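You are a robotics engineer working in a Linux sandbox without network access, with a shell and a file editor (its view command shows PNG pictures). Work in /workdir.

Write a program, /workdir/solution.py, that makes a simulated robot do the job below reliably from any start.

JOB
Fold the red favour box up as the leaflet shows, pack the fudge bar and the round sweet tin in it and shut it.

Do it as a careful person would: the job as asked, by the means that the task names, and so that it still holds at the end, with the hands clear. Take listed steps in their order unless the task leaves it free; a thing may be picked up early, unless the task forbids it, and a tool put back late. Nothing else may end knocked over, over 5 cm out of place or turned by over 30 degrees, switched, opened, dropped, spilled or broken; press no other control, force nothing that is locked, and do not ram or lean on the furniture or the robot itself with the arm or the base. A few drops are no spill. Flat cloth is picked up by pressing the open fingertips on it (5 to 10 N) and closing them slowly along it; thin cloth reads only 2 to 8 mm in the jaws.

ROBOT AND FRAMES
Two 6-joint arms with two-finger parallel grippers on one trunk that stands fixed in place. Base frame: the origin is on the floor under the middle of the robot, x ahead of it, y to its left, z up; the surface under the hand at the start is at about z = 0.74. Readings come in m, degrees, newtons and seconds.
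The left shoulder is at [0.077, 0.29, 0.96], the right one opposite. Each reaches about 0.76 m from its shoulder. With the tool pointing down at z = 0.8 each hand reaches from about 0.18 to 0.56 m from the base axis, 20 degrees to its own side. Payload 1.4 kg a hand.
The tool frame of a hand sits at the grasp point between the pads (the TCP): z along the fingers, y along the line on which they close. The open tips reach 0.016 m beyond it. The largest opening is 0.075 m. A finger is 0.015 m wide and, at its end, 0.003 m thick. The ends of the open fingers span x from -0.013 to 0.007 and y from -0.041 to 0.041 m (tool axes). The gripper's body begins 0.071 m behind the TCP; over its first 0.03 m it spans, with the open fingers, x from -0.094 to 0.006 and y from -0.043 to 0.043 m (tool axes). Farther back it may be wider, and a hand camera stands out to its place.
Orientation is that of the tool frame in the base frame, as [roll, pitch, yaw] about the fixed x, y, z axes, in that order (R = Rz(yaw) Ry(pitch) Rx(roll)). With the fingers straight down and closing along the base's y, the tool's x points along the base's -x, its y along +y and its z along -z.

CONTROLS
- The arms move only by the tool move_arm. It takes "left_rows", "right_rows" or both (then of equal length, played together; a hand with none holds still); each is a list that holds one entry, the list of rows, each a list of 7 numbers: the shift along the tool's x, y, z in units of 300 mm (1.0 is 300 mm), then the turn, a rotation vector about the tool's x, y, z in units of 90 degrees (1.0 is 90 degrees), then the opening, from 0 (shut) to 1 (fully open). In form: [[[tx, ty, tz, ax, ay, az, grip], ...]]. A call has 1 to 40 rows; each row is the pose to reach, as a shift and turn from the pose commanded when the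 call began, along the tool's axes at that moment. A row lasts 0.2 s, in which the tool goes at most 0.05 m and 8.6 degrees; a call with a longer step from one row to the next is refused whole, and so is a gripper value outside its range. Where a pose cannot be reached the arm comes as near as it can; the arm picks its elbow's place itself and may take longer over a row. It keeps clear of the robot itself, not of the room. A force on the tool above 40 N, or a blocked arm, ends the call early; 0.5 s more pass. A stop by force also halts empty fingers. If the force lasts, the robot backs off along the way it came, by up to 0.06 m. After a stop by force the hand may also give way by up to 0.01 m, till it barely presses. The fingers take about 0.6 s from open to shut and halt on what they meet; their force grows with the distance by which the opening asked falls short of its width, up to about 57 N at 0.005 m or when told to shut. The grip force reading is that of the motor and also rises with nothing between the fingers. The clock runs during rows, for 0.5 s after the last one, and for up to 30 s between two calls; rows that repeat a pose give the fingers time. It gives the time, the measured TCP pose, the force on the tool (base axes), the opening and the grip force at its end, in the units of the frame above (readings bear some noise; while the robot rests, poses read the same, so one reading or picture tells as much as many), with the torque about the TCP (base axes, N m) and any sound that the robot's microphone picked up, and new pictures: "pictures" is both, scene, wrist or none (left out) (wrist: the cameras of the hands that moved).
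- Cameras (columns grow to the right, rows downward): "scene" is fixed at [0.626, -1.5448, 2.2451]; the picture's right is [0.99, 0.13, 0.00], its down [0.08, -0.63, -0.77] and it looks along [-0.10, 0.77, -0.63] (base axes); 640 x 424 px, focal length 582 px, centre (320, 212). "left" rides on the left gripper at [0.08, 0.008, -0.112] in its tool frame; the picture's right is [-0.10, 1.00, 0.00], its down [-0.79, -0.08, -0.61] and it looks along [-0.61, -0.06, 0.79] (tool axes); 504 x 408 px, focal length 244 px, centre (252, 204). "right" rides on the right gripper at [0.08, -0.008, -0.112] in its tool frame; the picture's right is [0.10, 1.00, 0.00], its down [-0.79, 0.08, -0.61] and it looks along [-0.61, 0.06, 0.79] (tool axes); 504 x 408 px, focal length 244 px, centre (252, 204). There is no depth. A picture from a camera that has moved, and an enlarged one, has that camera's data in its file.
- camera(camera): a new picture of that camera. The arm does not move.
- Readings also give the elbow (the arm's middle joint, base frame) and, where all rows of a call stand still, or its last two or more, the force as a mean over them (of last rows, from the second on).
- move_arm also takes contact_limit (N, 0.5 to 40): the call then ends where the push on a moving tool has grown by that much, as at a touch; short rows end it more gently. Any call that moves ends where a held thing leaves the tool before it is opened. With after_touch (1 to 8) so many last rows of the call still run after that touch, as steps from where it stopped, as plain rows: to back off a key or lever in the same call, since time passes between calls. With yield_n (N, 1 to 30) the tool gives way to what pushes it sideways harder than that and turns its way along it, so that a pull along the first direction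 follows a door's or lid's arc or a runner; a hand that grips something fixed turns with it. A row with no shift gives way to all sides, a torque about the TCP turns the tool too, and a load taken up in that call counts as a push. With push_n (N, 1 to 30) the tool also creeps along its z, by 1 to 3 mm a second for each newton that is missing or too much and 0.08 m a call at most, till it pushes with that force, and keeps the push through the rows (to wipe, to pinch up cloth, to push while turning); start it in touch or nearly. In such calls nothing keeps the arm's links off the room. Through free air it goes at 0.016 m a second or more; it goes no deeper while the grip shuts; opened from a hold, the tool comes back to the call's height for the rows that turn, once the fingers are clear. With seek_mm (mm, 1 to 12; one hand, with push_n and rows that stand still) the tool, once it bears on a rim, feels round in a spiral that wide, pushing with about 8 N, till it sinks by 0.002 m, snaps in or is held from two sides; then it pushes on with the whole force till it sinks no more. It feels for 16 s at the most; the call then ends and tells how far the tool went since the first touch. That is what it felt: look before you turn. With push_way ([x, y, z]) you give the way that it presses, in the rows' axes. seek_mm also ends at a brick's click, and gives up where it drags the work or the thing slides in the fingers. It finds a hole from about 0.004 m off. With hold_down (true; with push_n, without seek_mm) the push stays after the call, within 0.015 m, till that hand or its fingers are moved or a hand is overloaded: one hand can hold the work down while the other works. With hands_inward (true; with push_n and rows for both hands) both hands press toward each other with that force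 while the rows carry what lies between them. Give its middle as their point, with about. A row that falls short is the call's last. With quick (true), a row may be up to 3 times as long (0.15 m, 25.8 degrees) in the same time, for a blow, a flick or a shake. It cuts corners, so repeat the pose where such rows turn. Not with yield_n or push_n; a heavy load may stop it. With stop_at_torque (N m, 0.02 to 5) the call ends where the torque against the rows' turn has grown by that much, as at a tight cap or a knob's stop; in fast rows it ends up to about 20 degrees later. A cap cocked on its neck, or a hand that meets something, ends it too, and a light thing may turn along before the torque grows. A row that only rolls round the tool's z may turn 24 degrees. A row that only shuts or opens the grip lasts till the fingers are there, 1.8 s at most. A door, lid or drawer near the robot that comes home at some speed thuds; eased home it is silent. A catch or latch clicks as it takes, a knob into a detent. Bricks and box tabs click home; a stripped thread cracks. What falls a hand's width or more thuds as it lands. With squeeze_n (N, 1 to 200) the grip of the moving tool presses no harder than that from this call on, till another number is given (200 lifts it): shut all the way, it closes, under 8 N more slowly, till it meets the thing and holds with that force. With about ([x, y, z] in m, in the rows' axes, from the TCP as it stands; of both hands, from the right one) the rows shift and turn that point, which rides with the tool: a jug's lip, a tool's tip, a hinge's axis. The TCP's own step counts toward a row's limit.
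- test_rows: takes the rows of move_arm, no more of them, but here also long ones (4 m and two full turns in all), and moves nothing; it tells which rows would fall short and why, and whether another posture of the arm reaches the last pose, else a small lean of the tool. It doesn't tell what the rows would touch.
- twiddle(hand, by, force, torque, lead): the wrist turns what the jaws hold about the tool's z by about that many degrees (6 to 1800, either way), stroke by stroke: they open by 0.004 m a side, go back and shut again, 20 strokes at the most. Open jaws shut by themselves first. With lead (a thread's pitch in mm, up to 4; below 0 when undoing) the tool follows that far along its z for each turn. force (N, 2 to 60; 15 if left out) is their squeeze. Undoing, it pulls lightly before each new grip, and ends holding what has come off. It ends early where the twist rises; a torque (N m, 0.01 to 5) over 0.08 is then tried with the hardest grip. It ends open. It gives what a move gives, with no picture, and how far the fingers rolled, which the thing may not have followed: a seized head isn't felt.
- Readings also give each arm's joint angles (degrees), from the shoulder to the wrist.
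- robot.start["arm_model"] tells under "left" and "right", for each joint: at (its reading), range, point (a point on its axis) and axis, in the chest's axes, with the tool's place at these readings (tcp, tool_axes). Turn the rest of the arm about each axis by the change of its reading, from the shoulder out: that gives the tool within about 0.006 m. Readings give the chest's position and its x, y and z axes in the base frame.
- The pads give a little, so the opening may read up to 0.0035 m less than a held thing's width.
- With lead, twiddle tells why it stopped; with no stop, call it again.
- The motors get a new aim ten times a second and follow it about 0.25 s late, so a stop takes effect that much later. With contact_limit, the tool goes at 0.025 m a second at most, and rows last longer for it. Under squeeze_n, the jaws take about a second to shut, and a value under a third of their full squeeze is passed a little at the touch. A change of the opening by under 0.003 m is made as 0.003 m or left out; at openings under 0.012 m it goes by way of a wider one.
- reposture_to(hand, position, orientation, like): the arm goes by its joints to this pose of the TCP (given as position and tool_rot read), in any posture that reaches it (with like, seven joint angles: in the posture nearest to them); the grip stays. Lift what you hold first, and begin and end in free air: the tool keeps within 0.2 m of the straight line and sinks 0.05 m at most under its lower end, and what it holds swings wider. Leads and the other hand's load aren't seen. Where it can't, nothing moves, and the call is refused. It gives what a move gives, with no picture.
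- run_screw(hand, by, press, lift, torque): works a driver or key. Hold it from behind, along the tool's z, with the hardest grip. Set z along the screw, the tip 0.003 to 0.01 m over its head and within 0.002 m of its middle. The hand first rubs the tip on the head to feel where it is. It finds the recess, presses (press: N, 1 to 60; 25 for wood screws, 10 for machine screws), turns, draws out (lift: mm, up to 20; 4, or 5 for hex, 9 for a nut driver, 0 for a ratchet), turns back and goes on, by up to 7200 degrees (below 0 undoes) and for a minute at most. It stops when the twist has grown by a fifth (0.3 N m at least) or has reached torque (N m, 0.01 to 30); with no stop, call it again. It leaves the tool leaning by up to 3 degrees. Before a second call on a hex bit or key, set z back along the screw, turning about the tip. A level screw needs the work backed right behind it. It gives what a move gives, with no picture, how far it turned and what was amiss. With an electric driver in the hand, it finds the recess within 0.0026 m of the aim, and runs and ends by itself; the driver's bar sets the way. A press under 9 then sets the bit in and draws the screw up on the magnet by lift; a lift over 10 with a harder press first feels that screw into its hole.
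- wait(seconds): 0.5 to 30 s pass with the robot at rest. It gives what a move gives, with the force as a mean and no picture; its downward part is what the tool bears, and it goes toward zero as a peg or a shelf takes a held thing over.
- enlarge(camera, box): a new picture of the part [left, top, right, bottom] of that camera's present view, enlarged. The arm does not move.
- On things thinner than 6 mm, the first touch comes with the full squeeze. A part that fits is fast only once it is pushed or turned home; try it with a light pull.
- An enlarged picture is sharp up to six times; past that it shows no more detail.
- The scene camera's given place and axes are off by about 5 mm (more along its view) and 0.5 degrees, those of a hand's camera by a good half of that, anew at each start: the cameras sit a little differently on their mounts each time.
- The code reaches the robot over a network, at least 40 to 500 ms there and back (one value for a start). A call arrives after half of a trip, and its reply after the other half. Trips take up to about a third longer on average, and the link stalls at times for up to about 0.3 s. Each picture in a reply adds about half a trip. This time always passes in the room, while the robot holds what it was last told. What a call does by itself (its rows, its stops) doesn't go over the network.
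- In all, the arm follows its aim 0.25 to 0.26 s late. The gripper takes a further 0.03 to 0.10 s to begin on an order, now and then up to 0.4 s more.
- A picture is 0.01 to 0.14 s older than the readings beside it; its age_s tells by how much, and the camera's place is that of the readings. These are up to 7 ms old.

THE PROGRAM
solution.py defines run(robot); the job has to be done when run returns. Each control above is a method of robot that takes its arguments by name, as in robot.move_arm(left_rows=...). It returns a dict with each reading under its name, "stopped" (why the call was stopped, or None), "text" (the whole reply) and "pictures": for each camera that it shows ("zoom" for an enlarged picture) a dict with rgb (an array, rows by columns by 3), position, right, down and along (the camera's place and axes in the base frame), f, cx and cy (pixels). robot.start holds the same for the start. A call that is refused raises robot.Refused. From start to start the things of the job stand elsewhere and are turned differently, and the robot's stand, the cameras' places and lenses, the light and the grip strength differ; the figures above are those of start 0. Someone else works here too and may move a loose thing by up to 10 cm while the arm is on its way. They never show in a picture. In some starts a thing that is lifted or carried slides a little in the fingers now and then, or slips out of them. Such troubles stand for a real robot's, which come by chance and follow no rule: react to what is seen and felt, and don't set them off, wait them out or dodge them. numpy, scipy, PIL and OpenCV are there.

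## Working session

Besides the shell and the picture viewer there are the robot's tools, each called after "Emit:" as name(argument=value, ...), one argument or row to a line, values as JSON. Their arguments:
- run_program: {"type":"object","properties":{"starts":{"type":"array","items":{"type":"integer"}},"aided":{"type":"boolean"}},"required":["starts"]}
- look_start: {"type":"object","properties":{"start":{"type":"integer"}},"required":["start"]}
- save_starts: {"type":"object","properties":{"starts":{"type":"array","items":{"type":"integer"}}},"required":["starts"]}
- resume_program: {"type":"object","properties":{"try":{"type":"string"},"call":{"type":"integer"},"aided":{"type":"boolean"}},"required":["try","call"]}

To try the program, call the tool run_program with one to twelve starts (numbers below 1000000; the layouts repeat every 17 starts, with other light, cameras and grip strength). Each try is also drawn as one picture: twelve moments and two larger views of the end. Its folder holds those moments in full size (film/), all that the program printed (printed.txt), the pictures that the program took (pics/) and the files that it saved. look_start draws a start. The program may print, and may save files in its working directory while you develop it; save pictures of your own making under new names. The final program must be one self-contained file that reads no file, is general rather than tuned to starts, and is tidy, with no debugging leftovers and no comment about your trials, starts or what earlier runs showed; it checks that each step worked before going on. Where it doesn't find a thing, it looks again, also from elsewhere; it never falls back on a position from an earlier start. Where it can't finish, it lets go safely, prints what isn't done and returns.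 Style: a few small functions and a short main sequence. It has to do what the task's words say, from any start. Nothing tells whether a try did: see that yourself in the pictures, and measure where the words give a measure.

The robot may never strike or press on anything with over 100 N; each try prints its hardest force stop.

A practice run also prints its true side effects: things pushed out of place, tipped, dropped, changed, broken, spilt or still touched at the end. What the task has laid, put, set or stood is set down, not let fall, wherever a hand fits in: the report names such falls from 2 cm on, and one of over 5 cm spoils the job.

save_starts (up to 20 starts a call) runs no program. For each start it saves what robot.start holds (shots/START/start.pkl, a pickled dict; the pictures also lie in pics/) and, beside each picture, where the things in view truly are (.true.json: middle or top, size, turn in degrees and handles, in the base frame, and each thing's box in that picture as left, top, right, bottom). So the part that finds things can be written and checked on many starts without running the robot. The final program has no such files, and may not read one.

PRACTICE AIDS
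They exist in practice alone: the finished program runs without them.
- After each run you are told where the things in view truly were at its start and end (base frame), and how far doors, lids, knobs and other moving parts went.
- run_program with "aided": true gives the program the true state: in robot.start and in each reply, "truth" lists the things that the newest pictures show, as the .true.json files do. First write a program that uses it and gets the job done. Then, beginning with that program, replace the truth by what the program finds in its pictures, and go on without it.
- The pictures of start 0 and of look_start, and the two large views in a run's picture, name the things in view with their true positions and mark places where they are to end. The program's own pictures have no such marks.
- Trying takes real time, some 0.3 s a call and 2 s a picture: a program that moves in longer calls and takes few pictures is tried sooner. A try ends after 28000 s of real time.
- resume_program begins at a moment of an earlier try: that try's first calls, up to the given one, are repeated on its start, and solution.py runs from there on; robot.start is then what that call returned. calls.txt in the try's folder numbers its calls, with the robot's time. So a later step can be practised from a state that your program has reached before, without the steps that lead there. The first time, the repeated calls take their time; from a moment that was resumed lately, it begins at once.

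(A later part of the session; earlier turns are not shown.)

```bash
cd /workdir/dev; cat src/e_rig.py src/f_handling.py src/h_main.py
```

```text
# ---------------------------------------------------------------- the robot as a whole

SCENE_SIZE = np.array([640, 424])
SIGHT = np.array([0, -sin(19), cos(19)])


def camera_of(picture):
    axes = Rotation.from_matrix(np.stack([picture["right"], picture["down"], picture["along"]], 1))
    return pose(picture["position"], axes.as_rotvec(degrees=True))


def slot(crease):
    return ANGLES.start + CREASES.index(crease)


class Rig:
    """The robot with its two arms and what it knows of the box and the room."""

    def __init__(self, robot):
        self.robot, self.readings, self.clicks = robot, dict(robot.start), 0
        self.left, self.right = self.arms = Arm(self, "left"), Arm(self, "right")
        mounts = {camera: camera_of(picture) for camera, picture in robot.start["pictures"].items()}
        self.tracker = Tracker(mounts | {arm.hand: inv(arm.reading()) @ mounts[arm.hand] for arm in self.arms})
        self.known, self.bent, self.trusted = dict.fromkeys(CREASES, 0), set(), set()
        self.room, self.unpacked, self.scene_focal = Room(), list(GOODS), robot.start["pictures"]["scene"]["f"]
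        self.expect_box(on_table(0.35, 0, 0))

    def call(self, control, **arguments):
        try:
            reply = getattr(self.robot, control)(**arguments)
        except self.robot.Refused as refusal:
            raise Failed(f"the robot refused a call ({refusal})") from refusal
        self.readings.update(reply)
        self.clicks += str(reply.get("heard")).count("click")
        return reply

    @property
    def box(self):
        return on_table(*self.tracker.state[SLIDE])

    @property
    def locked(self):
        return {crease for crease, angle in self.known.items() if angle}

    def angle(self, crease):
        return self.tracker.state[slot(crease)]

    def panels(self, angles=None, moved=np.eye(4)):
        """The poses of the panels as they are, or as they would be with some creases at other angles."""
        return panel_poses(moved @ self.box, [(angles or {}).get(crease, self.angle(crease)) for crease in CREASES])

    def hinge(self, crease):
        """The crease's frame: x along it, y over the unfolded panel, z the way that it folds."""
        return self.panels()[PANELS[crease].parent] @ PANELS[crease].hinge

    def expect_box(self, T):
        self.tracker.state[SLIDE] = *T[:2, 3], turn_of(T)[2]

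    def expect(self, angles):
        """Note that these creases are being bent and should come to rest near these angles."""
        for crease, angle in angles.items():
            self.known.pop(crease, None)
            self.bent |= {crease, PANELS[crease].parent} & (CREASES - self.known.keys())
            self.tracker.state[slot(crease)] = angle

    def lock(self, creases):
        """Note that these creases are now fixed at right angles."""
        for crease in creases:
            self.known[crease] = self.tracker.state[slot(crease)] = 90
            self.bent.discard(crease)

    def view(self, camera, span=0.32):
        if camera == "scene":
            x, y, z = apply(inv(self.tracker.mounts[camera]) @ self.box, (0, 0.05, 0.06))
            corners = np.array([(x - span, y - 0.75 * span), (x + span, y + 0.75 * span)]) * self.scene_focal / z
            window = (corners + SCENE_SIZE / 2).clip(0, SCENE_SIZE)
            picture = self.call("enlarge", camera=camera, box=window.astype(int).ravel().tolist())["pictures"]["zoom"]
        else:
            picture = self.call("camera", camera=camera)["pictures"][camera]
        view = View(camera, picture, {arm.hand: (arm.joints, arm.width) for arm in self.arms})
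        self.tracker.hide_robot(view)
        return view

    def sight(self, name, centre, reach):
        view = self.view("right")
        self.room.locate(name, view, self.tracker.camera(view, self.tracker.state), centre, reach)

    def guess(self, views, far, turn, creases):
        """A rough state from a search for the box this far round, for a hand camera's tilt, and for these creases' angles."""
        state = self.tracker.search(views, self.tracker.state, SLIDE, (far, far, turn), far)
        for view in views[1:]:
            if view.camera not in self.trusted:
                state = self.tracker.search([view], state, ERRORS[view.camera].start + np.arange(9, 12), 10, 0.06)
        for crease in sorted(creases, key=slot):
            state = self.tracker.scan(views, state, crease)
        return state

    def look(self, span=0.32, far=0.14, turn=45):
        """Find the box and the angles of its creases anew, and return the views that bear them out."""
        views, tracker = [self.view(camera, span) for camera in ("scene", "left", "right")], self.tracker
        tracker.reset(SLIDE, (0.015, 0.015, 4))
        tracker.reset(TILT, (0.0004, 0.2, 0.15), (TABLE + CARD / 2, 0, 0))
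        for crease in CREASES:
            tracker.reset([slot(crease)], 1.5 if crease in self.known else 5, self.known.get(crease))
        for arm in self.arms:
            tracker.reset(JITTER[arm.hand], JITTER_SPREAD * (6 if arm.has_box or norm(arm.preload) > 2 else 1), 0)
        fits, free = [], CREASES - self.known.keys() | {"lid"}
        for search in ((0.015, 5, self.bent), (0.015, 5, free), (far, turn, free)):
            fits.append(tracker.fit(views, self.guess(views, *search)))
            if fits[-1].surplus(0.7) > 10:
                break
        fit = max(fits, key=Fit.surplus)
        if fit.surplus() < 15:
            raise Failed("the box is not to be seen")
        self.trusted |= {view.camera for view, good in zip(views, fit.found > 0.5 * fit.due + 15) if good}
        fitting = [view for view, good in zip(views, fit.found >= 0.4 * fit.due) if good]
        tracker.state, tracker.doubt, *_ = fit if fitting == views else tracker.fit(fitting, fit.state)
        self.bent.clear()
        return fitting


def watch(arm, place, target, roll=None):
    """Take the open hand to this place, with its camera on the target and, if given, its wrist at this roll, as near as it can."""
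    poses = tips_at(place)
    misses = np.degrees(np.arccos(unit(apply(inv(poses @ arm.rig.tracker.mounts[arm.hand]), target)) @ SIGHT))
    if roll is not None:
        misses = np.maximum(misses, 0.8 * abs(joints_for(arm.hand, poses)[:, 5] - roll))
    poses, misses = poses[misses < 50], misses[misses < 50]
    costs = arm.strain(Step(poses, JAWS))[1].sum(0) + misses**2 / 10
    arm.begin(Step(poses[costs < costs.min(initial=IMPOSSIBLE) + 12], JAWS))


def viewpoint(arm, target, side, height):
    """A place this high over the table, short of the target as seen from the arm's foot or from so far to one side."""
    back = spin(Z, side)[:3, :3] @ unit((FOOT[arm.hand] - target) * (1, 1, 0))
    return np.maximum(target + 0.13 * back, (0.27, -1, TABLE + height))


def stand_by(arm, aside=0.24):
    """Take the hand out of the other's way, to where it sees the box."""
    box = arm.rig.box
    watch(arm, (0.3, box[1, 3] - 0.04 - aside * arm.side, 0.98), apply(box, (0, 0.02, 0.04)))


def confirm(rig):
    """Look again, and return the small shift that the box turns out to have from where it was thought to be."""
    before = rig.box
    rig.look()
    if norm(apply(rig.box, PANELS["floor"].outline) - apply(before, PANELS["floor"].outline), axis=1).max() > 0.012:
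        raise Failed("the box has moved")
    return rig.box @ inv(before)


def approach(arm, *steps):
    """Plan these steps, go to the first, look again, and return them all as they now lie."""
    steps = arm.plan(*steps)
    arm.travel(steps[0])
    shift = confirm(arm.rig)
    return [step._replace(pose=shift @ step.pose) for step in steps]


def locate(rig, name):
    """Find a thing on the table with the right hand's camera: from close by, or else from higher up and other sides."""
    arm, centre = rig.right, rig.room.things.get(name, rig.room.things["board"] @ pose(SIZES[name] * Z))[:3, 3]
    for side, height, reach in ((0, 0.13, 0.1), (0, 0.22, 0.2), (70, 0.2, 0.2), (-70, 0.2, 0.3)):
        with suppress(Failed):
            watch(arm, viewpoint(arm, centre, side, height), centre + 0.04 * Z)
            return rig.sight(name, centre, reach)
    raise Failed(f"the {name} is not to be seen")


def survey(rig):
    """Find the flat box, learn each arm's errors from several views of it, and draw a plan of the table."""
    def look_round(*ranges):
        for view in rig.look(0.7, *ranges):
            if view.camera in rig.trusted:
                rig.room.add(view, rig.tracker.camera(view, rig.tracker.state), rig.box)

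    for arm in rig.arms:
        arm.synchronise()
    look_round(0.35, 180)
    for arm in rig.arms:
        stand_by(arm)
    for arm, place, target in ((rig.left, (0.36, 0.1, 1.04), (0.5, 0.15, TABLE)), (rig.right, (0.3, -0.4, 1.02), (0.45, -0.4, TABLE))):
        middle = apply(rig.box, 0.04 * Y)
        for roll in (-55, 0, 55):
            watch(arm, viewpoint(arm, middle, -roll, 0.14), middle, roll)
            look_round()
        watch(arm, place + rig.box[1, 3] * Y, target + rig.box[1, 3] * Y)
        look_round()
        stand_by(arm)
    rig.room.survey(rig.panels())
    for name in reversed(GOODS):
        locate(rig, name)


# ---------------------------------------------------------------- handling card

def rest_after(angle):
    """Where a crease comes to rest once it has been bent this far."""
    return 0.6 * (angle - 22)


def resistance(rig, crease, angle):
    """The torque that it takes to hold a crease at this angle."""
    corners = apply(inv(PANELS[crease].hinge), PANELS[crease].outline)
    length = np.ptp(corners[abs(corners[:, 1]) < 1e-4, 0])
    return 4.5 * length * np.radians(np.clip(angle - rig.angle(crease) + 4, 0, 20))


def pushing(rig, panel, at, angles=None, push=0, off=0):
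    """The shut fingertips on, or `off` mm from, a panel's outer face, at this place of the flat blank (mm)."""
    panels = rig.panels(angles)
    return Step(tips_at(apply(panels[panel], mm(*at, -1.4 - off))), force=push * panels[panel][:3, 2], panels=panels)


def clamping(rig, panel, at, angles=None, jaws=0, back=0):
    """The jaws round a panel, with the tips at this place of the flat blank (mm) or drawn back from it."""
    panels = rig.panels(angles)
    poses = panels[panel] @ tips_at(mm(*at, 0), closing_along(Z)) @ pose(-back * Z)
    return Step(poses, jaws, panels=panels, touching=True, holding=True)


def one_finger(place, toward, jaws, force, panels, tolerance=0):
    """One fingertip of the open jaws at this place and the other one in this direction."""
    attitudes = closing_along(toward, tolerance)
    poses = tips_at(place, attitudes) @ pose(np.outer(np.sign(attitudes[:, :3, 1] @ toward) * jaws / 2, Y))
    return Step(poses, jaws, force, panels=panels, touching=not tolerance)


def require(rig, crease, least):
    if rig.angle(crease) < least:
        raise Failed(f"the {crease} is not folded far enough")


def settle(arm):
    """The front wall lies between the pads: move the box and the wall to match."""
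    rig = arm.rig
    if not 0.001 < arm.width < 0.005:
        raise Failed(f"the {arm.hand} hand has not got the front wall")
    hinge = rig.hinge("front wall")
    tool = inv(hinge) @ arm.tool
    normal, along = tool[:3, 1] * np.sign(tool[1, 1]), tool[0, 3] * X
    shift = pose(along + (tool[:3, 3] - along) @ normal / normal[1] * Y, bearing(-normal[0], normal[1]) * Z)
    if "front wall" not in rig.known:
        rig.expect_box(hinge @ shift @ pose(-along) @ inv(hinge) @ rig.box)
        rig.tracker.state[slot("front wall")] = 90 + np.degrees(np.arcsin(normal[2]))
    rig.bent.discard("front wall")
    arm.preload, arm.aim, arm.has_box = arm.preload + arm.aim - arm.joints, arm.joints, True


def bend_front(arm, *stops):
    """Turn the held front wall to each of these angles, pressing down with the force given for it."""
    rig, hinge = arm.rig, arm.rig.hinge("front wall")
    grasp = inv(hinge @ spin(X, rig.angle("front wall"))) @ arm.goal
    arm.move(*(Step(hinge @ spin(X, angle) @ grasp, force=-down * Z) for angle, down in stops))
    rig.tracker.state[slot("front wall")] = stops[-1][0]


def let_go(arm):
    """Open the jaws and draw the hand back along its fingers."""
    if arm.has_box:
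        tool, arm.has_box = arm.tool, False
        if "front wall" not in arm.rig.known:
            arm.rig.expect({"front wall": 75})
        arm.move(Step(tool), Step(tool, 0.04), Step(tool @ pose(-0.055 * Z), 0.04))


def hold(arm, angle=82):
    """Have this hand alone hold the box by its own end of the front wall, and that wall, if still free, at this angle."""
    rig = arm.rig
    if not arm.has_box:
        let_go(arm.other)
        stand_by(arm.other)
        rig.look()
        y, slant = (-104, 52) if rig.locked and arm is rig.left else (-98, 62)
        grip = clamping(rig, "front wall", (55 * arm.side, y), {"front wall": max(rig.angle("front wall"), 72)}, 0.046)
        cameras = bearing(*(grip.pose[:, :3, 0] @ grip.panels["front wall"][:3, :2] * (arm.side, 1)).T)
        grip = grip._replace(pose=grip.pose[abs(cameras - slant) < 5])
        above, grip = approach(arm, grip._replace(pose=grip.pose @ pose(-0.06 * Z)), grip)
        arm.move(above, grip, Step(grip.pose))
        settle(arm)
    bend_front(arm, (rig.known.get("front wall", angle), 12))


def crowding(rig, places, hands=(), lift=np.eye(4)):
    """How badly the box, and hands at these points of its frame (mm), would lack room at each x, y and yaw."""
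    card = np.concatenate([apply(inv(rig.box) @ T, RIMS[name][0][::3]) for name, T in rig.panels().items()])
    poses = on_table(*places.T) @ lift
    gaps = [rig.room.gap(apply(poses, card), 0.017), *(rig.room.gap(apply(poses, mm(hand)), 0.005) for hand in hands)]
    gaps += [rig.room.to_edge[cell_of(apply(poses, 0.8 * PANELS["floor"].outline))]]
    return sum(((0.03 - gap.min(1)).clip(0) / 0.011)**3 for gap in gaps)


def free_place(rig, low, high, *hands):
    """An x, y and yaw for the box, in or near this range, that is close by and has room for hands at these points."""
    here, slack = rig.tracker.state[SLIDE], np.array([0.03, 0.05, 16])
    places = np.r_[[here], RANDOM.uniform(low - slack, high + slack, (5000, 3))]
    costs = crowding(rig, places, hands) + norm((places - places.clip(low, high)) / (0.01, 0.02, 5), axis=1)**2
    return places[(costs + norm((places - here) / (0.1, 0.1, 30), axis=1) + 0.5 * (places != here).any(1)).argmin()]


def box_is_at(rig, place, slack=1):
    return (abs(place - rig.tracker.state[SLIDE]) < np.multiply(slack, (0.008, 0.01, 3))).all()


def way_to(rig, place, lifts):
    """Poses that lead the box to this x, y and yaw past the things round it, with the first of these lifts that will do."""
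    here = rig.tracker.state[SLIDE]
    detours = RANDOM.normal(0, 0.3 * norm((place - here) / (1, 1, 250)), (600, 3)).clip(-0.08, 0.08)
    turns = (here + place) / 2 + detours * (1, 1, 250)
    ways = np.r_[np.linspace(here, turns, 6), np.linspace(turns, place, 6)[1:]]
    strides = norm(np.diff(ways, axis=0) / (0.01, 0.01, 2.5), axis=2)
    costs = [60 * rank + sum(stride * (0.1 * stride + crowding(rig, places, [(0, -125, 115)], lift))
                             for stride, places in zip(strides, ways[1:-1])) for rank, lift in enumerate(lifts)]
    rank, best = divmod(np.argmin(costs), len(turns))
    return on_table(*ways[:, best].T) @ lifts[rank]


def tipping(holder, tilt):
    """The move, in its own frame, that tips the box about its edge on the holding hand's side."""
    edge = 245 if holder.rig.angle(f"{holder.hand} outer wall") < 20 else 108
    pivot = pose(mm(holder.side * edge, 0, 0))
    return pose(0.002 * Z) @ pivot @ spin(Y, holder.side * tilt) @ inv(pivot)


def gliding(arm, place, ahead):
    """Poses with the fingertips at this place in which friction along this way neither lifts them nor digs them in."""
    poses = tips_at(place, ATTITUDES[ATTITUDES[:, 2, 2] < -cos(50)])
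    links = link_poses(arm.hand, joints_for(arm.hand, poses))
    up, along = (joint_torques(links, place, force) / np.sqrt(STIFFNESS) for force in (Z, ahead))
    return poses[abs((up * along).sum(1)) < 0.6 * (up * up).sum(1)]


def drag(arm, zone):
    """Slide the flat blank into this zone under the fingertips. It lags behind them, and turns like a trailer."""
    rig, place, inertia = arm.rig, free_place(arm.rig, *zone), 0.033
    spots = mm(*[(x, y, 1.4) for x, y in ((0, 55), *product((-70, 70), (-30, 100, 225)), (-150, 0), (150, 0))] * 3)
    shares = np.repeat((1, 0.6, 0.3), len(spots) // 3)[:, None]
    for slack in np.linspace(1.5, 3, 8):
        if box_is_at(rig, place, slack):
            return
        starts, goals = apply(rig.box, spots), apply(on_table(*place), spots)
        levers, strokes = starts - starts[0], shares * (goals - starts)
        turns = np.degrees(np.cross(levers, strokes)[:, 2] / (inertia + norm(levers, axis=1)**2))
        boxes = pose(starts + strokes) @ spin(Z, turns) @ pose(-starts) @ rig.box
        awkward = np.maximum(abs(norm(starts - FOOT[arm.hand], axis=1) - 0.47) - 0.11, 0.27 - starts[:, 0]).clip(0)
        costs = crowding(rig, np.c_[boxes[:, :2, 3], turn_of(rig.box)[2] + turns]) + awkward / 0.001
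        best = (costs + norm(apply(boxes, spots) - goals, axis=2).mean(1) / 0.003).argmin()
        stroke, ahead = strokes[best], unit(strokes[best])
        hands = gliding(arm, starts[best], ahead)
        _, *steps = approach(arm, Step(pose(0.03 * Z) @ hands),
                             *(Step(pose(shift) @ hands, 0, 7 * ahead - 15 * Z, holding=True) for shift in (0 * Z, stroke + 0.007 * ahead)))
        rig.expect_box(boxes[best])
        arm.move(Step(steps[0].pose), Step(steps[0].pose, 0, -12 * Z), *steps, Step(steps[1].pose),
                 Step(pose(0.06 * Z) @ steps[1].pose), pace=0.012)
        rig.look()
    raise Failed("the box does not follow the hand")


def carry(arm, zone):
    """Take the box by its front wall to a free place in this zone; once its walls are locked, just off the table."""
    rig, place = arm.rig, free_place(arm.rig, *zone)
    for _ in range(3):
        if not box_is_at(rig, place):
            hold(arm)
            way = way_to(rig, place, [pose(0.006 * Z * ("left outer wall" in rig.locked)), tipping(arm, 7)])
            grasp = inv(rig.box) @ arm.goal
            rig.expect_box(way[-1])
            arm.move(*(Step(T @ grasp) for T in way))
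            arm.move(Step(pose(0.001 * Z) @ rig.box @ grasp), pace=0.005)
            settle(arm)
            hold(arm)
            rig.look()
    if not box_is_at(rig, place, 3):
        raise Failed("the box does not follow the hand")


def sweep(arm, crease, at, far, press):
    """Fold a panel over to this angle with the shut fingertips, press it there with this force, and let it spring back."""
    rig, start, rest = arm.rig, arm.rig.angle(crease), rest_after(far)
    lever = apply(inv(PANELS[crease].hinge), mm(*at, 0))[1]
    swaying = {} if rig.locked else {"lid": (0, 14, 28)}
    stops = [(angle, resistance(rig, crease, angle) / lever, 0) for angle in np.linspace(start, far, 2 + int((far - start) / 22))]
    stops = [(start, 0, 15), *stops, (far, press, 0), ((far + rest) / 2, 0, 3), (rest, 0, 10)]
    steps = approach(arm, *(pushing(rig, crease, at, {crease: angle} | swaying, push, off) for angle, push, off in stops))
    rig.expect({crease: rest})
    arm.move(*steps)
    rig.look()


def twist(arm, crease, at, far):
    """Take a panel in the jaws and turn it about its crease to this angle, which spares the panel that bears it."""
    rig, rest = arm.rig, rest_after(far) + 4
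    angles = [*np.linspace(rig.angle(crease), far, 6), (far + rest) / 2, rest]
    steps = [clamping(rig, crease, at, jaws=0.04, back=back) for back in (0.05, 0)]
    steps += [clamping(rig, crease, at, {crease: angle}) for angle in angles]
    steps += [clamping(rig, crease, at, {crease: rest}, 0.03, back) for back in (0, 0.055)]
    steps = approach(arm, *steps)
    arm.move(*steps[:3])
    if not 0.001 < arm.width < 0.005:
        arm.move(*steps[1::-1])
        raise Failed(f"the {arm.hand} hand has not got the {crease}")
    rig.expect({crease: rest})
    arm.move(*steps[3:])
    rig.look()


def slip_under(arm, steps, tilt):
    """Make these steps while the other hand tips the box by this angle."""
    box, level = arm.rig.box, arm.other.goal
    arm.other.move(Step(box @ tipping(arm.other, tilt) @ inv(box) @ level))
    if arm.other.width > CARD + 0.0005:
        raise Failed("the box has slipped in the fingers")
    arm.move(*steps, pace=0.012)
    arm.other.move(Step(pose(0.003 * Z) @ level), pace=0.005)


def pin(arm, spots, panels=None):
    """Press the card down at one of these spots (mm), keeping clear of these poses of the panels."""
    poses = np.concatenate([tips_at(apply(arm.rig.box, mm(*spot, 1.4))) for spot in spots])
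    down, = arm.begin(Step(pose(0.035 * Z) @ poses), Step(poses, 0, -10 * Z, panels=panels, holding=True))
    arm.move(Step(down.pose), Step(down.pose, 0, -24 * Z))



# ---------------------------------------------------------------- packing

def in_box(rig, name):
    return (abs(apply(inv(rig.box), rig.room.things[name][:3, 3])[:2]) < mm(66, 34)).all()


def places_in_box(rig, name):
    """Poses that a thing may have in the box, beside the other thing."""
    other, = (apply(inv(rig.box), rig.room.things[good][:3, 3]) for good in GOODS if good != name)
    yaws = (78, 90, 102, 258, 270, 282) if name == "fudge bar" else range(0, 360, 30)
    return rig.box @ pose((-0.036 * np.sign(other[0]), 0.002, CARD / 2 + SIZES[name][2])) @ spin(Z, yaws)


def lowering(poses, height, jaws):
    return [Step(pose(above * Z) @ poses, jaws, holding=True) for above in (height, 0)]


def draw_nearer(arm, name):
    """Slide a thing toward the arm under a light touch of the fingertips. Drawn by its near end, the bar swings into line."""
    ends = apply(arm.rig.room.things[name], np.outer((1, -1), X) * (SIZES[name][0] - 0.054) * 0.8)
    start = min(ends, key=lambda end: norm(end - FOOT[arm.hand]))
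    ahead, poses = unit((FOOT[arm.hand] - start) * (1, 1, 0)), tips_at(start, ATTITUDES[ATTITUDES[:, 2, 2] > -cos(45)])
    touch, _ = arm.begin(*lowering(poses, 0.03, 0), Step(pose(0.05 * ahead) @ poses, holding=True))
    arm.move(touch, touch._replace(force=-2.5 * Z), pace=0.006)
    on_top, end = arm.tool, pose(0.05 * ahead) @ arm.tool
    arm.move(Step(on_top, 0, -4 * Z), Step(end, 0, 2 * ahead - 4 * Z), Step(end), Step(pose(0.04 * Z) @ end), pace=0.008)


def plan_grip(arm, name):
    """Steps to hover over a thing and to get round it, in a grip that will also do in the box."""
    rig, (_, width, height) = arm.rig, SIZES[name]
    grips = tips_at((0.005 - height) * Z, closing_along(Y)[closing_along(Y)[:, 2, 2] < -cos(45)])
    puts = lowering(places_in_box(rig, name)[:, None] @ grips, 0.085, width + 0.014)
    costs = sum(arm.strain(step)[1].sum(0) for step in puts).reshape(-1, len(grips)).min(0)
    for _ in range(4):
        picks = rig.room.things[name] @ spin(Z, range(0, 180, 180 if name == "fudge bar" else 10))
        with suppress(Failed):
            return arm.plan(*lowering(picks[:, None] @ grips[costs < costs.min() + 10], 0.055, JAWS), limit=110)
        draw_nearer(arm, name)
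        locate(rig, name)
    raise Failed(f"the {name} cannot be gripped where it lies")


def pick_up(arm, name):
    """Take a thing in a light grip and lift it."""
    rig = arm.rig
    above, grip = plan_grip(arm, name)
    planned = rig.room.things[name]
    arm.travel(above)
    rig.sight(name, planned[:3, 3], 0.06)
    moved = inv(planned) @ rig.room.things[name]
    if norm(moved[:3, 3]) > 0.02 or abs(moved[0, 1]) > sin(10):
        raise Failed(f"the {name} has moved")
    grip = planned @ pose(moved[:3, 3], ((turn_of(moved)[2] + 90) % 180 - 90) * Z) @ inv(planned) @ grip.pose
    for height in (0.025, 0):
        arm.move(Step(pose(height * Z) @ grip, JAWS))
        arm.trim()
    arm.grip_lightly(Step(grip), SQUEEZE[name])
    arm.load, arm.grasp = name, inv(pose(rig.room.things[name][:3, 3], bearing(-grip[0, 1], grip[1, 1]) * Z)) @ grip
    arm.move(Step(pose(0.04 * Z) @ grip))


def set_down(arm, places):
    """Set the load down at one of these poses, and lift the hand off it."""
    over, down = approach(arm, *lowering(places @ arm.grasp, 0.085, 0))
    arm.move(over, Step(pose(0.015 * Z) @ down.pose))
    arm.trim()
    arm.move(Step(down.pose, 0, -2 * Z), pace=0.004)
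    arm.rig.room.things[arm.load] = down.pose @ inv(arm.grasp)
    arm.load, jaws = None, arm.width + 0.014
    arm.move(*(step._replace(jaws=jaws) for step in (down, down, over)), squeeze_n=200)


def pack(arm):
    """Put the nearer of the goods that are still outside into the box."""
    rig = arm.rig
    name = arm.load or min(rig.unpacked, key=lambda good: norm(rig.room.things[good][:3, 3] - FOOT[arm.hand]))
    for hand in rig.arms:
        let_go(hand)
    stand_by(arm.other)
    if not arm.load:
        rig.look()
        locate(rig, name)
        if not in_box(rig, name):
            pick_up(arm, name)
    if arm.load:
        set_down(arm, places_in_box(rig, name))
        locate(rig, name)
    if not in_box(rig, name):
        raise Failed(f"the {name} is not in the box")
    rig.unpacked.remove(name)


# ---------------------------------------------------------------- the job

def clear_hands(rig):
    """Let go of the box and take the empty hands away from it."""
    for arm in sorted(rig.arms, key=lambda arm: arm.has_box):
        with suppress(Failed):
            let_go(arm)
        with suppress(Failed):
            if not arm.load:
                arm.move(Step(arm.tool, min(arm.width + 0.015, JAWS)), squeeze_n=200)
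                stand_by(arm)


def attempt(rig, step, *arguments):
    """Do a step; where it fails, stand back, look at the box anew and try again."""
    for tries_left in (3, 2, 1, 0):
        try:
            return step(*arguments)
        except Failed as trouble:
            if not tries_left:
                raise
            print(f"Trying again: {trouble}.")
            clear_hands(rig)
            rig.expect({crease: min(rig.angle(crease), SPRUNG_BACK.get(crease, 90)) for crease in CREASES - rig.known.keys()})
            with suppress(Failed):
                rig.look(0.6, 0.3, 180)


def run(robot):
    rig = Rig(robot)
    left, right = rig.arms
    steps = [(survey, rig), (fold_front_wall, rig), (fold_back_wall, rig), (fold_all_ears, rig),
             (fold_side, right), (fold_side, left), (fold_wing, left), (fold_wing, right), (fold_tuck, rig),
             (carry, right, SHUT_ZONE), (pack, right), (pack, right), (shut_lid, rig)]
    try:
        while steps:
            attempt(rig, *steps[0])
            del steps[0]
        print("The box is folded, packed and shut.")
    except Failed as trouble:
        print(f"Stopped, as {trouble}. Not done:", ", ".join(step.__name__.replace("_", " ") for step, *_ in steps))
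        with suppress(Failed):
            if right.load:
                set_down(right, rig.room.things[right.load])
    clear_hands(rig)
```

```bash
cd /workdir/dev; cat > /tmp/e.py <<'EOF'
from ed import *
sub('g','''    rig.expect(flap(arm, 14, 8, 7))
    confirm(rig)
    require(rig, f"{arm.hand} outer wall", 5)
''','')
sub('g','((54, 0), (77, 7), (77, 7))','((54, 0), (77, 2), (77, 2))')
EOF
./py /tmp/e.py; cat harness.py; cat go.py; cat logs; cat two
```

```text
# ================= dev harness
import builtins,pickle,base64,zlib,traceback,time,sys,copy
from PIL import Image
np.set_printoptions(precision=1,suppress=True,linewidth=200)
_log=open('log.txt','w');DEV=dict(n=0,T={},k=0);CHEAT=0;FILM=SPLIT=()
def print(*a): builtins.print(*a,file=_log,flush=True)
def LOCAL(rig): return type(rig.robot).__name__=='Sim'
def abbr(n): return ''.join(w[0] for w in n.split())
def I(v): return ' '.join(str(int(round(x))) for x in v)
def caller(skip=('approach','begin','<genexpr>','watch','_look','_plan','_move')):
    f=sys._getframe(2)
    while f.f_code.co_name in skip: f=f.f_back
    return f.f_code.co_name
_call=Rig.call
def _logged(rig,control,**kw):
    r=_call(rig,control,**kw);DEV['n']+=1
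    for x in r.get('truth',[]): DEV['T'][x['name'].replace('red favour box ','')]=dict(x,n=DEV['n'])
    for l in r.get('text','').split('\n'):
        if l and not l.startswith(('clock','left_','right_','chest')) and not any(k in l for k in('joints allow','as was asked','its own','taken','so far')): print('!NOTE',DEV['n'],re.sub(r'; the commanded.*|\(the readings are.*|out of reach, approached as far as the arm can: row \d+|the force on the tool passed its limit','',l)[:150])
    for a in rig.arms:
        if a.hand+'_rows' in kw and re.search("short by|leant on",r['text']):
            K=a.links(a.joints);b=hull(K,a.width);g=np.min([norm(b-b.clip(*k),axis=-1) for k in TRUNK],0)-BALL_RADIUS;f=cdist(b,np.linspace(K[0,:3,3]-.03*Z,K[2,:3,3],20)).min(1)-BALL_RADIUS+(BALL_LINK<3);h=a.gaps(K,a.width,None)[1,0]
            print('!NEAR',*[f'{n} {v.min()*1000:.0f} L{BALL_LINK[v.argmin()]}({I(BALL_CENTRE[v.argmin()]*1000)})@{I(b[v.argmin()]*1000)};' for n,v in(('trunk',g),('self',f),('any',h))])
    if r.get('stopped') and LOCAL(rig): print('!STOP',r['stopped'])
    return r
Rig.call=_logged
def tbox():
    b=DEV['T']['red favour box'];return pose(b['centre'],b['yaw']*Z)
def tang(c): return DEV['T'].get(c,{}).get('now',0)
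def tstr(every=False):
    if 'red favour box' not in DEV['T']: return ''
    b=DEV['T']['red favour box'];old=DEV.setdefault('old',{});o=f"[{b['centre'][0]*1000:.0f} {b['centre'][1]*1000:.0f} {b['yaw']:.0f}"+(f" z{b['centre'][2]*1000-741.4:.0f} t{b.get('tilt')}]" if b.get('tilt') else ']')
    if not every and o==old.get('box'): o=''
    else: old['box']=o
    for c in CREASES:
        if abs(tang(c)-(0 if every else old.get(c,0)))>1.9 and not(every and 'r w' not in c[:0] and c[:4] in('left','righ') and 'wing' not in c and tang(c.split()[0]+' outer wall')>88): o+=f" {abbr(c)}:{tang(c):.0f}";old[c]=tang(c)
    return o
def estr(rig): return '('+I(rig.tracker.state[[0,1,5]]*(1000,1000,1))+') '+' '.join(f"{abbr(c)}:{rig.angle(c):.0f}" for c in CREASES if c not in rig.known)
def show(arm,tag='',pt=TIP*Z):
    rig=arm.rig;B=inv(rig.box);t=''
    if LOCAL(rig): t=' '.join(f"{a}/{abbr(b) if b in PANELS else b}={f:.0f}" for (a,b),f in rig.robot.touch.items() if f>.5 and a[0]==arm.hand[0].upper() and not(b=='front wall' and f>45));rig.robot.touch.clear()
    print('.',DEV['n'],tag,arm.hand[0],I(apply(B@arm.tool,pt)*1000),'e',I((apply(B@arm.tool,pt)-apply(B@arm.goal,pt))*1000),'F',I(B[:3,:3]@rig.readings[arm.hand+'_ft_force']),f"w{arm.width*1000:.1f}/{rig.readings[arm.hand+'_grip_force'] if not LOCAL(rig) else 0:.0f}",tstr(),t)
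def save(im,name=None):
    DEV['k']+=1;Image.fromarray(im).save(f"{name or 'z'}{DEV['k']}.png")
EYE=(.15,.55,.3)
def zoom(rig,at=(0,.03,.06),half=.2):
    if LOCAL(rig): save(rig.robot.view(apply(rig.box,np.add(at,EYE)),apply(rig.box,at),150*norm(EYE)/half))
_m=Arm.move
def _move(arm,*steps,**k):
    for part in [[s] for s in steps] if caller() in SPLIT else [steps]:
        try: _m(arm,*part,**k)
        finally:
            show(arm,caller()[-9:]+(' <'+I(-10*part[0].pose[:3,2]@arm.rig.box[:3,:3])+'|'+I(10*part[0].pose[:3,0]@arm.rig.box[:3,:3])+'>' if caller() in SPLIT else ''),part[-1].point)
            if caller() in FILM: zoom(arm.rig)
Arm.move=_move
_p=Arm.plan
def _plan(arm,*steps,**k):
    S=_p(arm,*steps,**k);c=[arm.strain(s)[1][:,0] for s in S]
    if np.max(c)>15: print('?' if np.max(c)<100 else '!','plan',caller(),arm.hand[0],*[f'{i}:'+''.join(f'{n}{v:.0f}' for n,v in zip('jch',r) if v>15) for i,r in enumerate(c) if r.max()>15])
    return S
Arm.plan=_plan
def digest(rgb): return zlib.crc32(np.ascontiguousarray(rgb[::7,::7]).tobytes())
_V=View.__init__
def _view(v,camera,picture,arms):
    _V(v,camera,picture,arms);DEV.setdefault('views',[]).append((camera,{k:digest(x) if k=='rgb' else x for k,x in picture.items()},arms))
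View.__init__=_view
def freeze(rig):
    return dict(dev=DEV,arms=[{k:v for k,v in a.__dict__.items() if k!='rig'} for a in rig.arms],tracker=rig.tracker.__dict__,room=dict(things=rig.room.things,lean=np.float16(rig.room.lean),to_edge=np.float16(rig.room.to_edge.clip(-.05,.1)),to_tall=np.float16(rig.room.to_tall.clip(-.1,.2))),
            rig={k:v for k,v in rig.__dict__.items() if k not in('robot','readings','left','right','arms','tracker','room')},readings={k:v for k,v in rig.readings.items() if k not in('pictures','truth','arm_model')})
_l=Rig.look;_f=Tracker.fit
def _fit(t,*a):
    r=_f(t,*a);DEV['fit']=r[2],r[3];DEV['nf']=DEV.get('nf',0)+1;return r
Tracker.fit=_fit
def _look(rig,*a,**k):
    st=freeze(rig);st.pop('room');st=copy.deepcopy(st);t=rig.tracker;err=views=None
    try: views=_l(rig,*a,**k)
    except Failed as e: err=e
    st.update(views=DEV.pop('views'),T=DEV['T'],after=t.state,caller=caller());pickle.dump(st,open(f"look{DEV['n']:04d}.pkl",'wb'))
    q=f"{DEV['fit'][1].sum()/max(1,DEV['fit'][0].sum()):.2f}"+'*'*(DEV.pop('nf')-1)
    if 'red favour box' not in DEV['T']: print('!' if err else '+',DEV['n'],'look',caller(),q,estr(rig))
    else:
        true=np.r_[tbox()[:2,3],turn_of(tbox())[2]];d=t.state[[0,1,5]]-true
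        if caller()=='look_round': DEV['off']=d*(1,1,0)
        d=(d-DEV['off'])*(1000,1000,1);bad=[c for c in CREASES if abs(rig.angle(c)-tang(c))>5 and DEV['T'].get(c,{}).get('n',0)>DEV['n']-3 and rig.known.get(c)!=90]
        wrong=err or bad or (abs(d)>(4,4,2)).any()
        print('!' if wrong else '+',DEV['n'],'look',caller(),q,'LOST'*bool(err),'d',I(d),*[f"{abbr(c)}:{rig.angle(c):.0f}/{tang(c):.0f}" for c in CREASES if c in bad or c in st['rig']['bent']])
        if CHEAT and wrong:
            views=views or [];t.__dict__.update(st['tracker']);t.state[[0,1,5]]=true+DEV['off'];rig.bent=set();err=None
            for c in CREASES:
                if c not in rig.known: t.state[slot(c)]=tang(c)
    for a in rig.arms:
        if norm(a.preload)<.01 and not a.has_box and norm((a.reading()-a.command)[:3,3])>.009: print('!SYNC',a.hand,I((a.reading()-a.command)[:3,3]*1000))
    if err: raise err
    return views
Rig.look=_look
def mark(rig,name):
    pickle.dump(freeze(rig),open(f'mark_{name}.pkl','wb'));print('MARK',name,DEV['n'],f"t={rig.readings['clock']:.0f}",tstr(True) or estr(rig))
    if LOCAL(rig): pickle.dump(rig.robot,open(f'sim_{name}.pkl','wb'))
def restore(robot,st):
    rig=Rig.__new__(Rig);rig.__dict__.update(st['rig']);rig.robot=robot;rig.readings=st['readings'];DEV.update(st['dev']);DEV['k']=0
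    rig.tracker=Tracker.__new__(Tracker);rig.tracker.__dict__.update(st['tracker']);rig.room=Room();rig.room.__dict__.update(st.get('room',{}))
    rig.left,rig.right=rig.arms=Arm.__new__(Arm),Arm.__new__(Arm)
    for a,d in zip(rig.arms,st['arms']): a.__dict__.update(d);a.rig=rig
    return rig
def run(robot):
    if RESUME:
        marks=pickle.loads(zlib.decompress(base64.b64decode(RESUME)))
        rig=restore(robot,min(marks,key=lambda m:sum(norm(np.subtract(m['readings'][k],robot.start[k])) for k in('left_position','right_position'))))
    else:
        rig=Rig(robot)
        for x in robot.start.get('truth',[]): DEV['T'][x['name'].replace('red favour box ','')]=x
    try: stages(rig)
    except Exception: print('!',(lambda t:t.strip().split(chr(10))[-1] if "Failed:" in t else t[-700:])(traceback.format_exc(-3)));show(rig.left);show(rig.right);zoom(rig)
_follow=Arm.follow
def _checked(arm,rows,**o):
    q=np.array([r[0] for r in rows]);m=np.minimum(q-LOWEST,HIGHEST-q).min(0)
    if m.min()<0: print('!LIMIT',arm.hand,m)
    return _follow(arm,rows,**o)
Arm.follow=_checked
_sight=Rig.sight;_survey=Room.survey
def _sighted(rig,name,centre,reach):
    x=lambda:DEV['T'].get({'sweet tin':'round sweet tin'}.get(name,name))
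    if LOCAL(rig):
        rig.call('wait',seconds=.5)
        if x(): rig.room.things[name]=pose(np.add(x()['centre'],SIZES[name]*Z/2)+DEV['off'],x()['yaw']*Z*(name=='fudge bar'))
        return
    o='MISSED'
    try:
        _sight(rig,name,centre,reach);T=rig.room.things[name];o=I(T[:3,3]*1000)
        if x(): o='d '+I((T[:3,3]-SIZES[name]*Z/2-x()['centre']-DEV['off'])*1000)+f" {(turn_of(T)[2]-x()['yaw']+90)%180-90:.0f}"*(name=='fudge bar')
    finally:
        print('!' if o=='MISSED' else '+',DEV['n'],'sight',name[:5],f"{DEV['score']:.2f}",o)
        pickle.dump(dict(freeze(rig),views=DEV.pop('views'),T=DEV['T'],after=rig.tracker.state,args=(name,centre,reach)),open(f"sight{DEV['n']:04d}.pkl",'wb'))
Rig.sight=_sighted
_best=best_outline
def best_outline(*a):
    r=_best(*a);DEV['score']=r[0]
    return r
def _surveyed(room,panels):
    if not LOCAL(sys._getframe(1).f_locals['rig']): return _survey(room,panels)
    room.__dict__.update(pickle.load(open('/workdir/dev/rooms.pkl','rb'))[START%17])
Room.survey=_surveyed
def where(rig,panel,*at):
    return I(1000*apply(inv(rig.box)@panel_poses(rig.robot.body('floor'),[tang(c) for c in CREASES])[panel],mm(*at,0)))
def ranges(arm,*steps):
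    C=np.array([arm.strain(s)[1] for s in steps]);ok=C[:,0]<IMPOSSIBLE
    print('M ok',*[f'{o.sum()}' for o in ok],'all',*[f"{I(-10*steps[1].pose[i,:3,2]@arm.rig.box[:3,:3])}|{I(10*steps[1].pose[i,:3,0]@arm.rig.box[:3,:3])}:{I(C[:,:,i].max(0))};" for i in np.flatnonzero(ok.sum(0)>=ok.sum(0).max())[::2]])
"""go.py real|local START[,START] stage,stage [from=mark[@rundir]] [set=code] [k=v sim options]"""
import sys,os,glob,zlib,base64,pickle,re,time
os.environ['OPENBLAS_NUM_THREADS']='1'
sys.path.insert(0,'/workdir/dev')
mode,starts,todo=sys.argv[1],sys.argv[2].split(','),sys.argv[3].split(',');opt=dict(a.split('=',1) for a in sys.argv[4:]);start=int(starts[0])
frm=opt.pop('from',None);cols=int(opt.pop('cols',4));exp=opt.pop('exp','exp.py');show=opt.pop('v','.?!M');wd=opt.pop('wd',f'/tmp/loc{start}');res=''
if frm:
    M=[]
    for s in starts:
        if mode=='local': f=f'{wd}/mark_{frm}.pkl'
        else: f=sorted(glob.glob(f"/workdir/runs/{frm.split('@')[1] if '@' in frm else ''}*_start{s}/mark_{frm.split('@')[0]}.pkl"))[-1]
        M.append(pickle.load(open(f,'rb')))
        if mode=='real': print('resume try',f.split('/')[-2],'call',M[-1]['dev']['n'])
    res=base64.b64encode(zlib.compress(pickle.dumps(M))).decode()
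src=''.join(open(f).read() for f in sorted(glob.glob('/workdir/dev/src/*.py')))+open('/workdir/dev/harness.py').read()+open('/workdir/dev/'+exp).read()+f'\nSTART={start}\nTODO={todo!r}\nRESUME={res!r}\n'+opt.pop('set','')+'\n'
if mode=='real': open('/workdir/solution.py','w').write(src);sys.exit()
import sim,util
os.makedirs(wd,exist_ok=True);os.chdir(wd)
for f in glob.glob('*.png')+glob.glob('look*'): os.remove(f)
open('prog.py','w').write(src);t0=time.time()
robot=pickle.load(open(f'sim_{frm}.pkl','rb')) if frm else sim.Sim(start,**{k:eval(v) for k,v in opt.items()})
G={};exec(compile(src,wd+'/prog.py','exec'),G);G['run'](robot)
print(''.join(l for l in open('log.txt') if (l[0] in show or l[0] not in '.+?!M') and not re.match(r'\. \d+ (end_front|let_go)',l)),f'real {time.time()-t0:.0f}s')
f=sorted(glob.glob('z*.png'),key=lambda s:int(re.findall(r'\d+',s)[0]))
if f: util.montage(f,cols,'/workdir/pics/z.png')
#!/bin/bash
# logs RUN : notable lines of each start's log
for d in /workdir/runs/$1*; do echo "== ${d##*/}"; grep -B${B:-0} -v -E "^[${X:-.+}] " $d/log.txt | grep -v -E "^--|so far" | cut -c1-${W:-150}; done
#!/bin/bash
# two A B args... : run the replica on two starts
cd /workdir/dev; a=$1; b=$2; shift 2
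for s in $a $b; do timeout 570 python3 go.py local $s "$@" > /tmp/o$s 2>&1 & done; wait
for s in $a $b; do echo "== $s"; grep -B${B:-0} -v '^\. ' /tmp/o$s | grep -v '^--' | cut -c1-170; done
```

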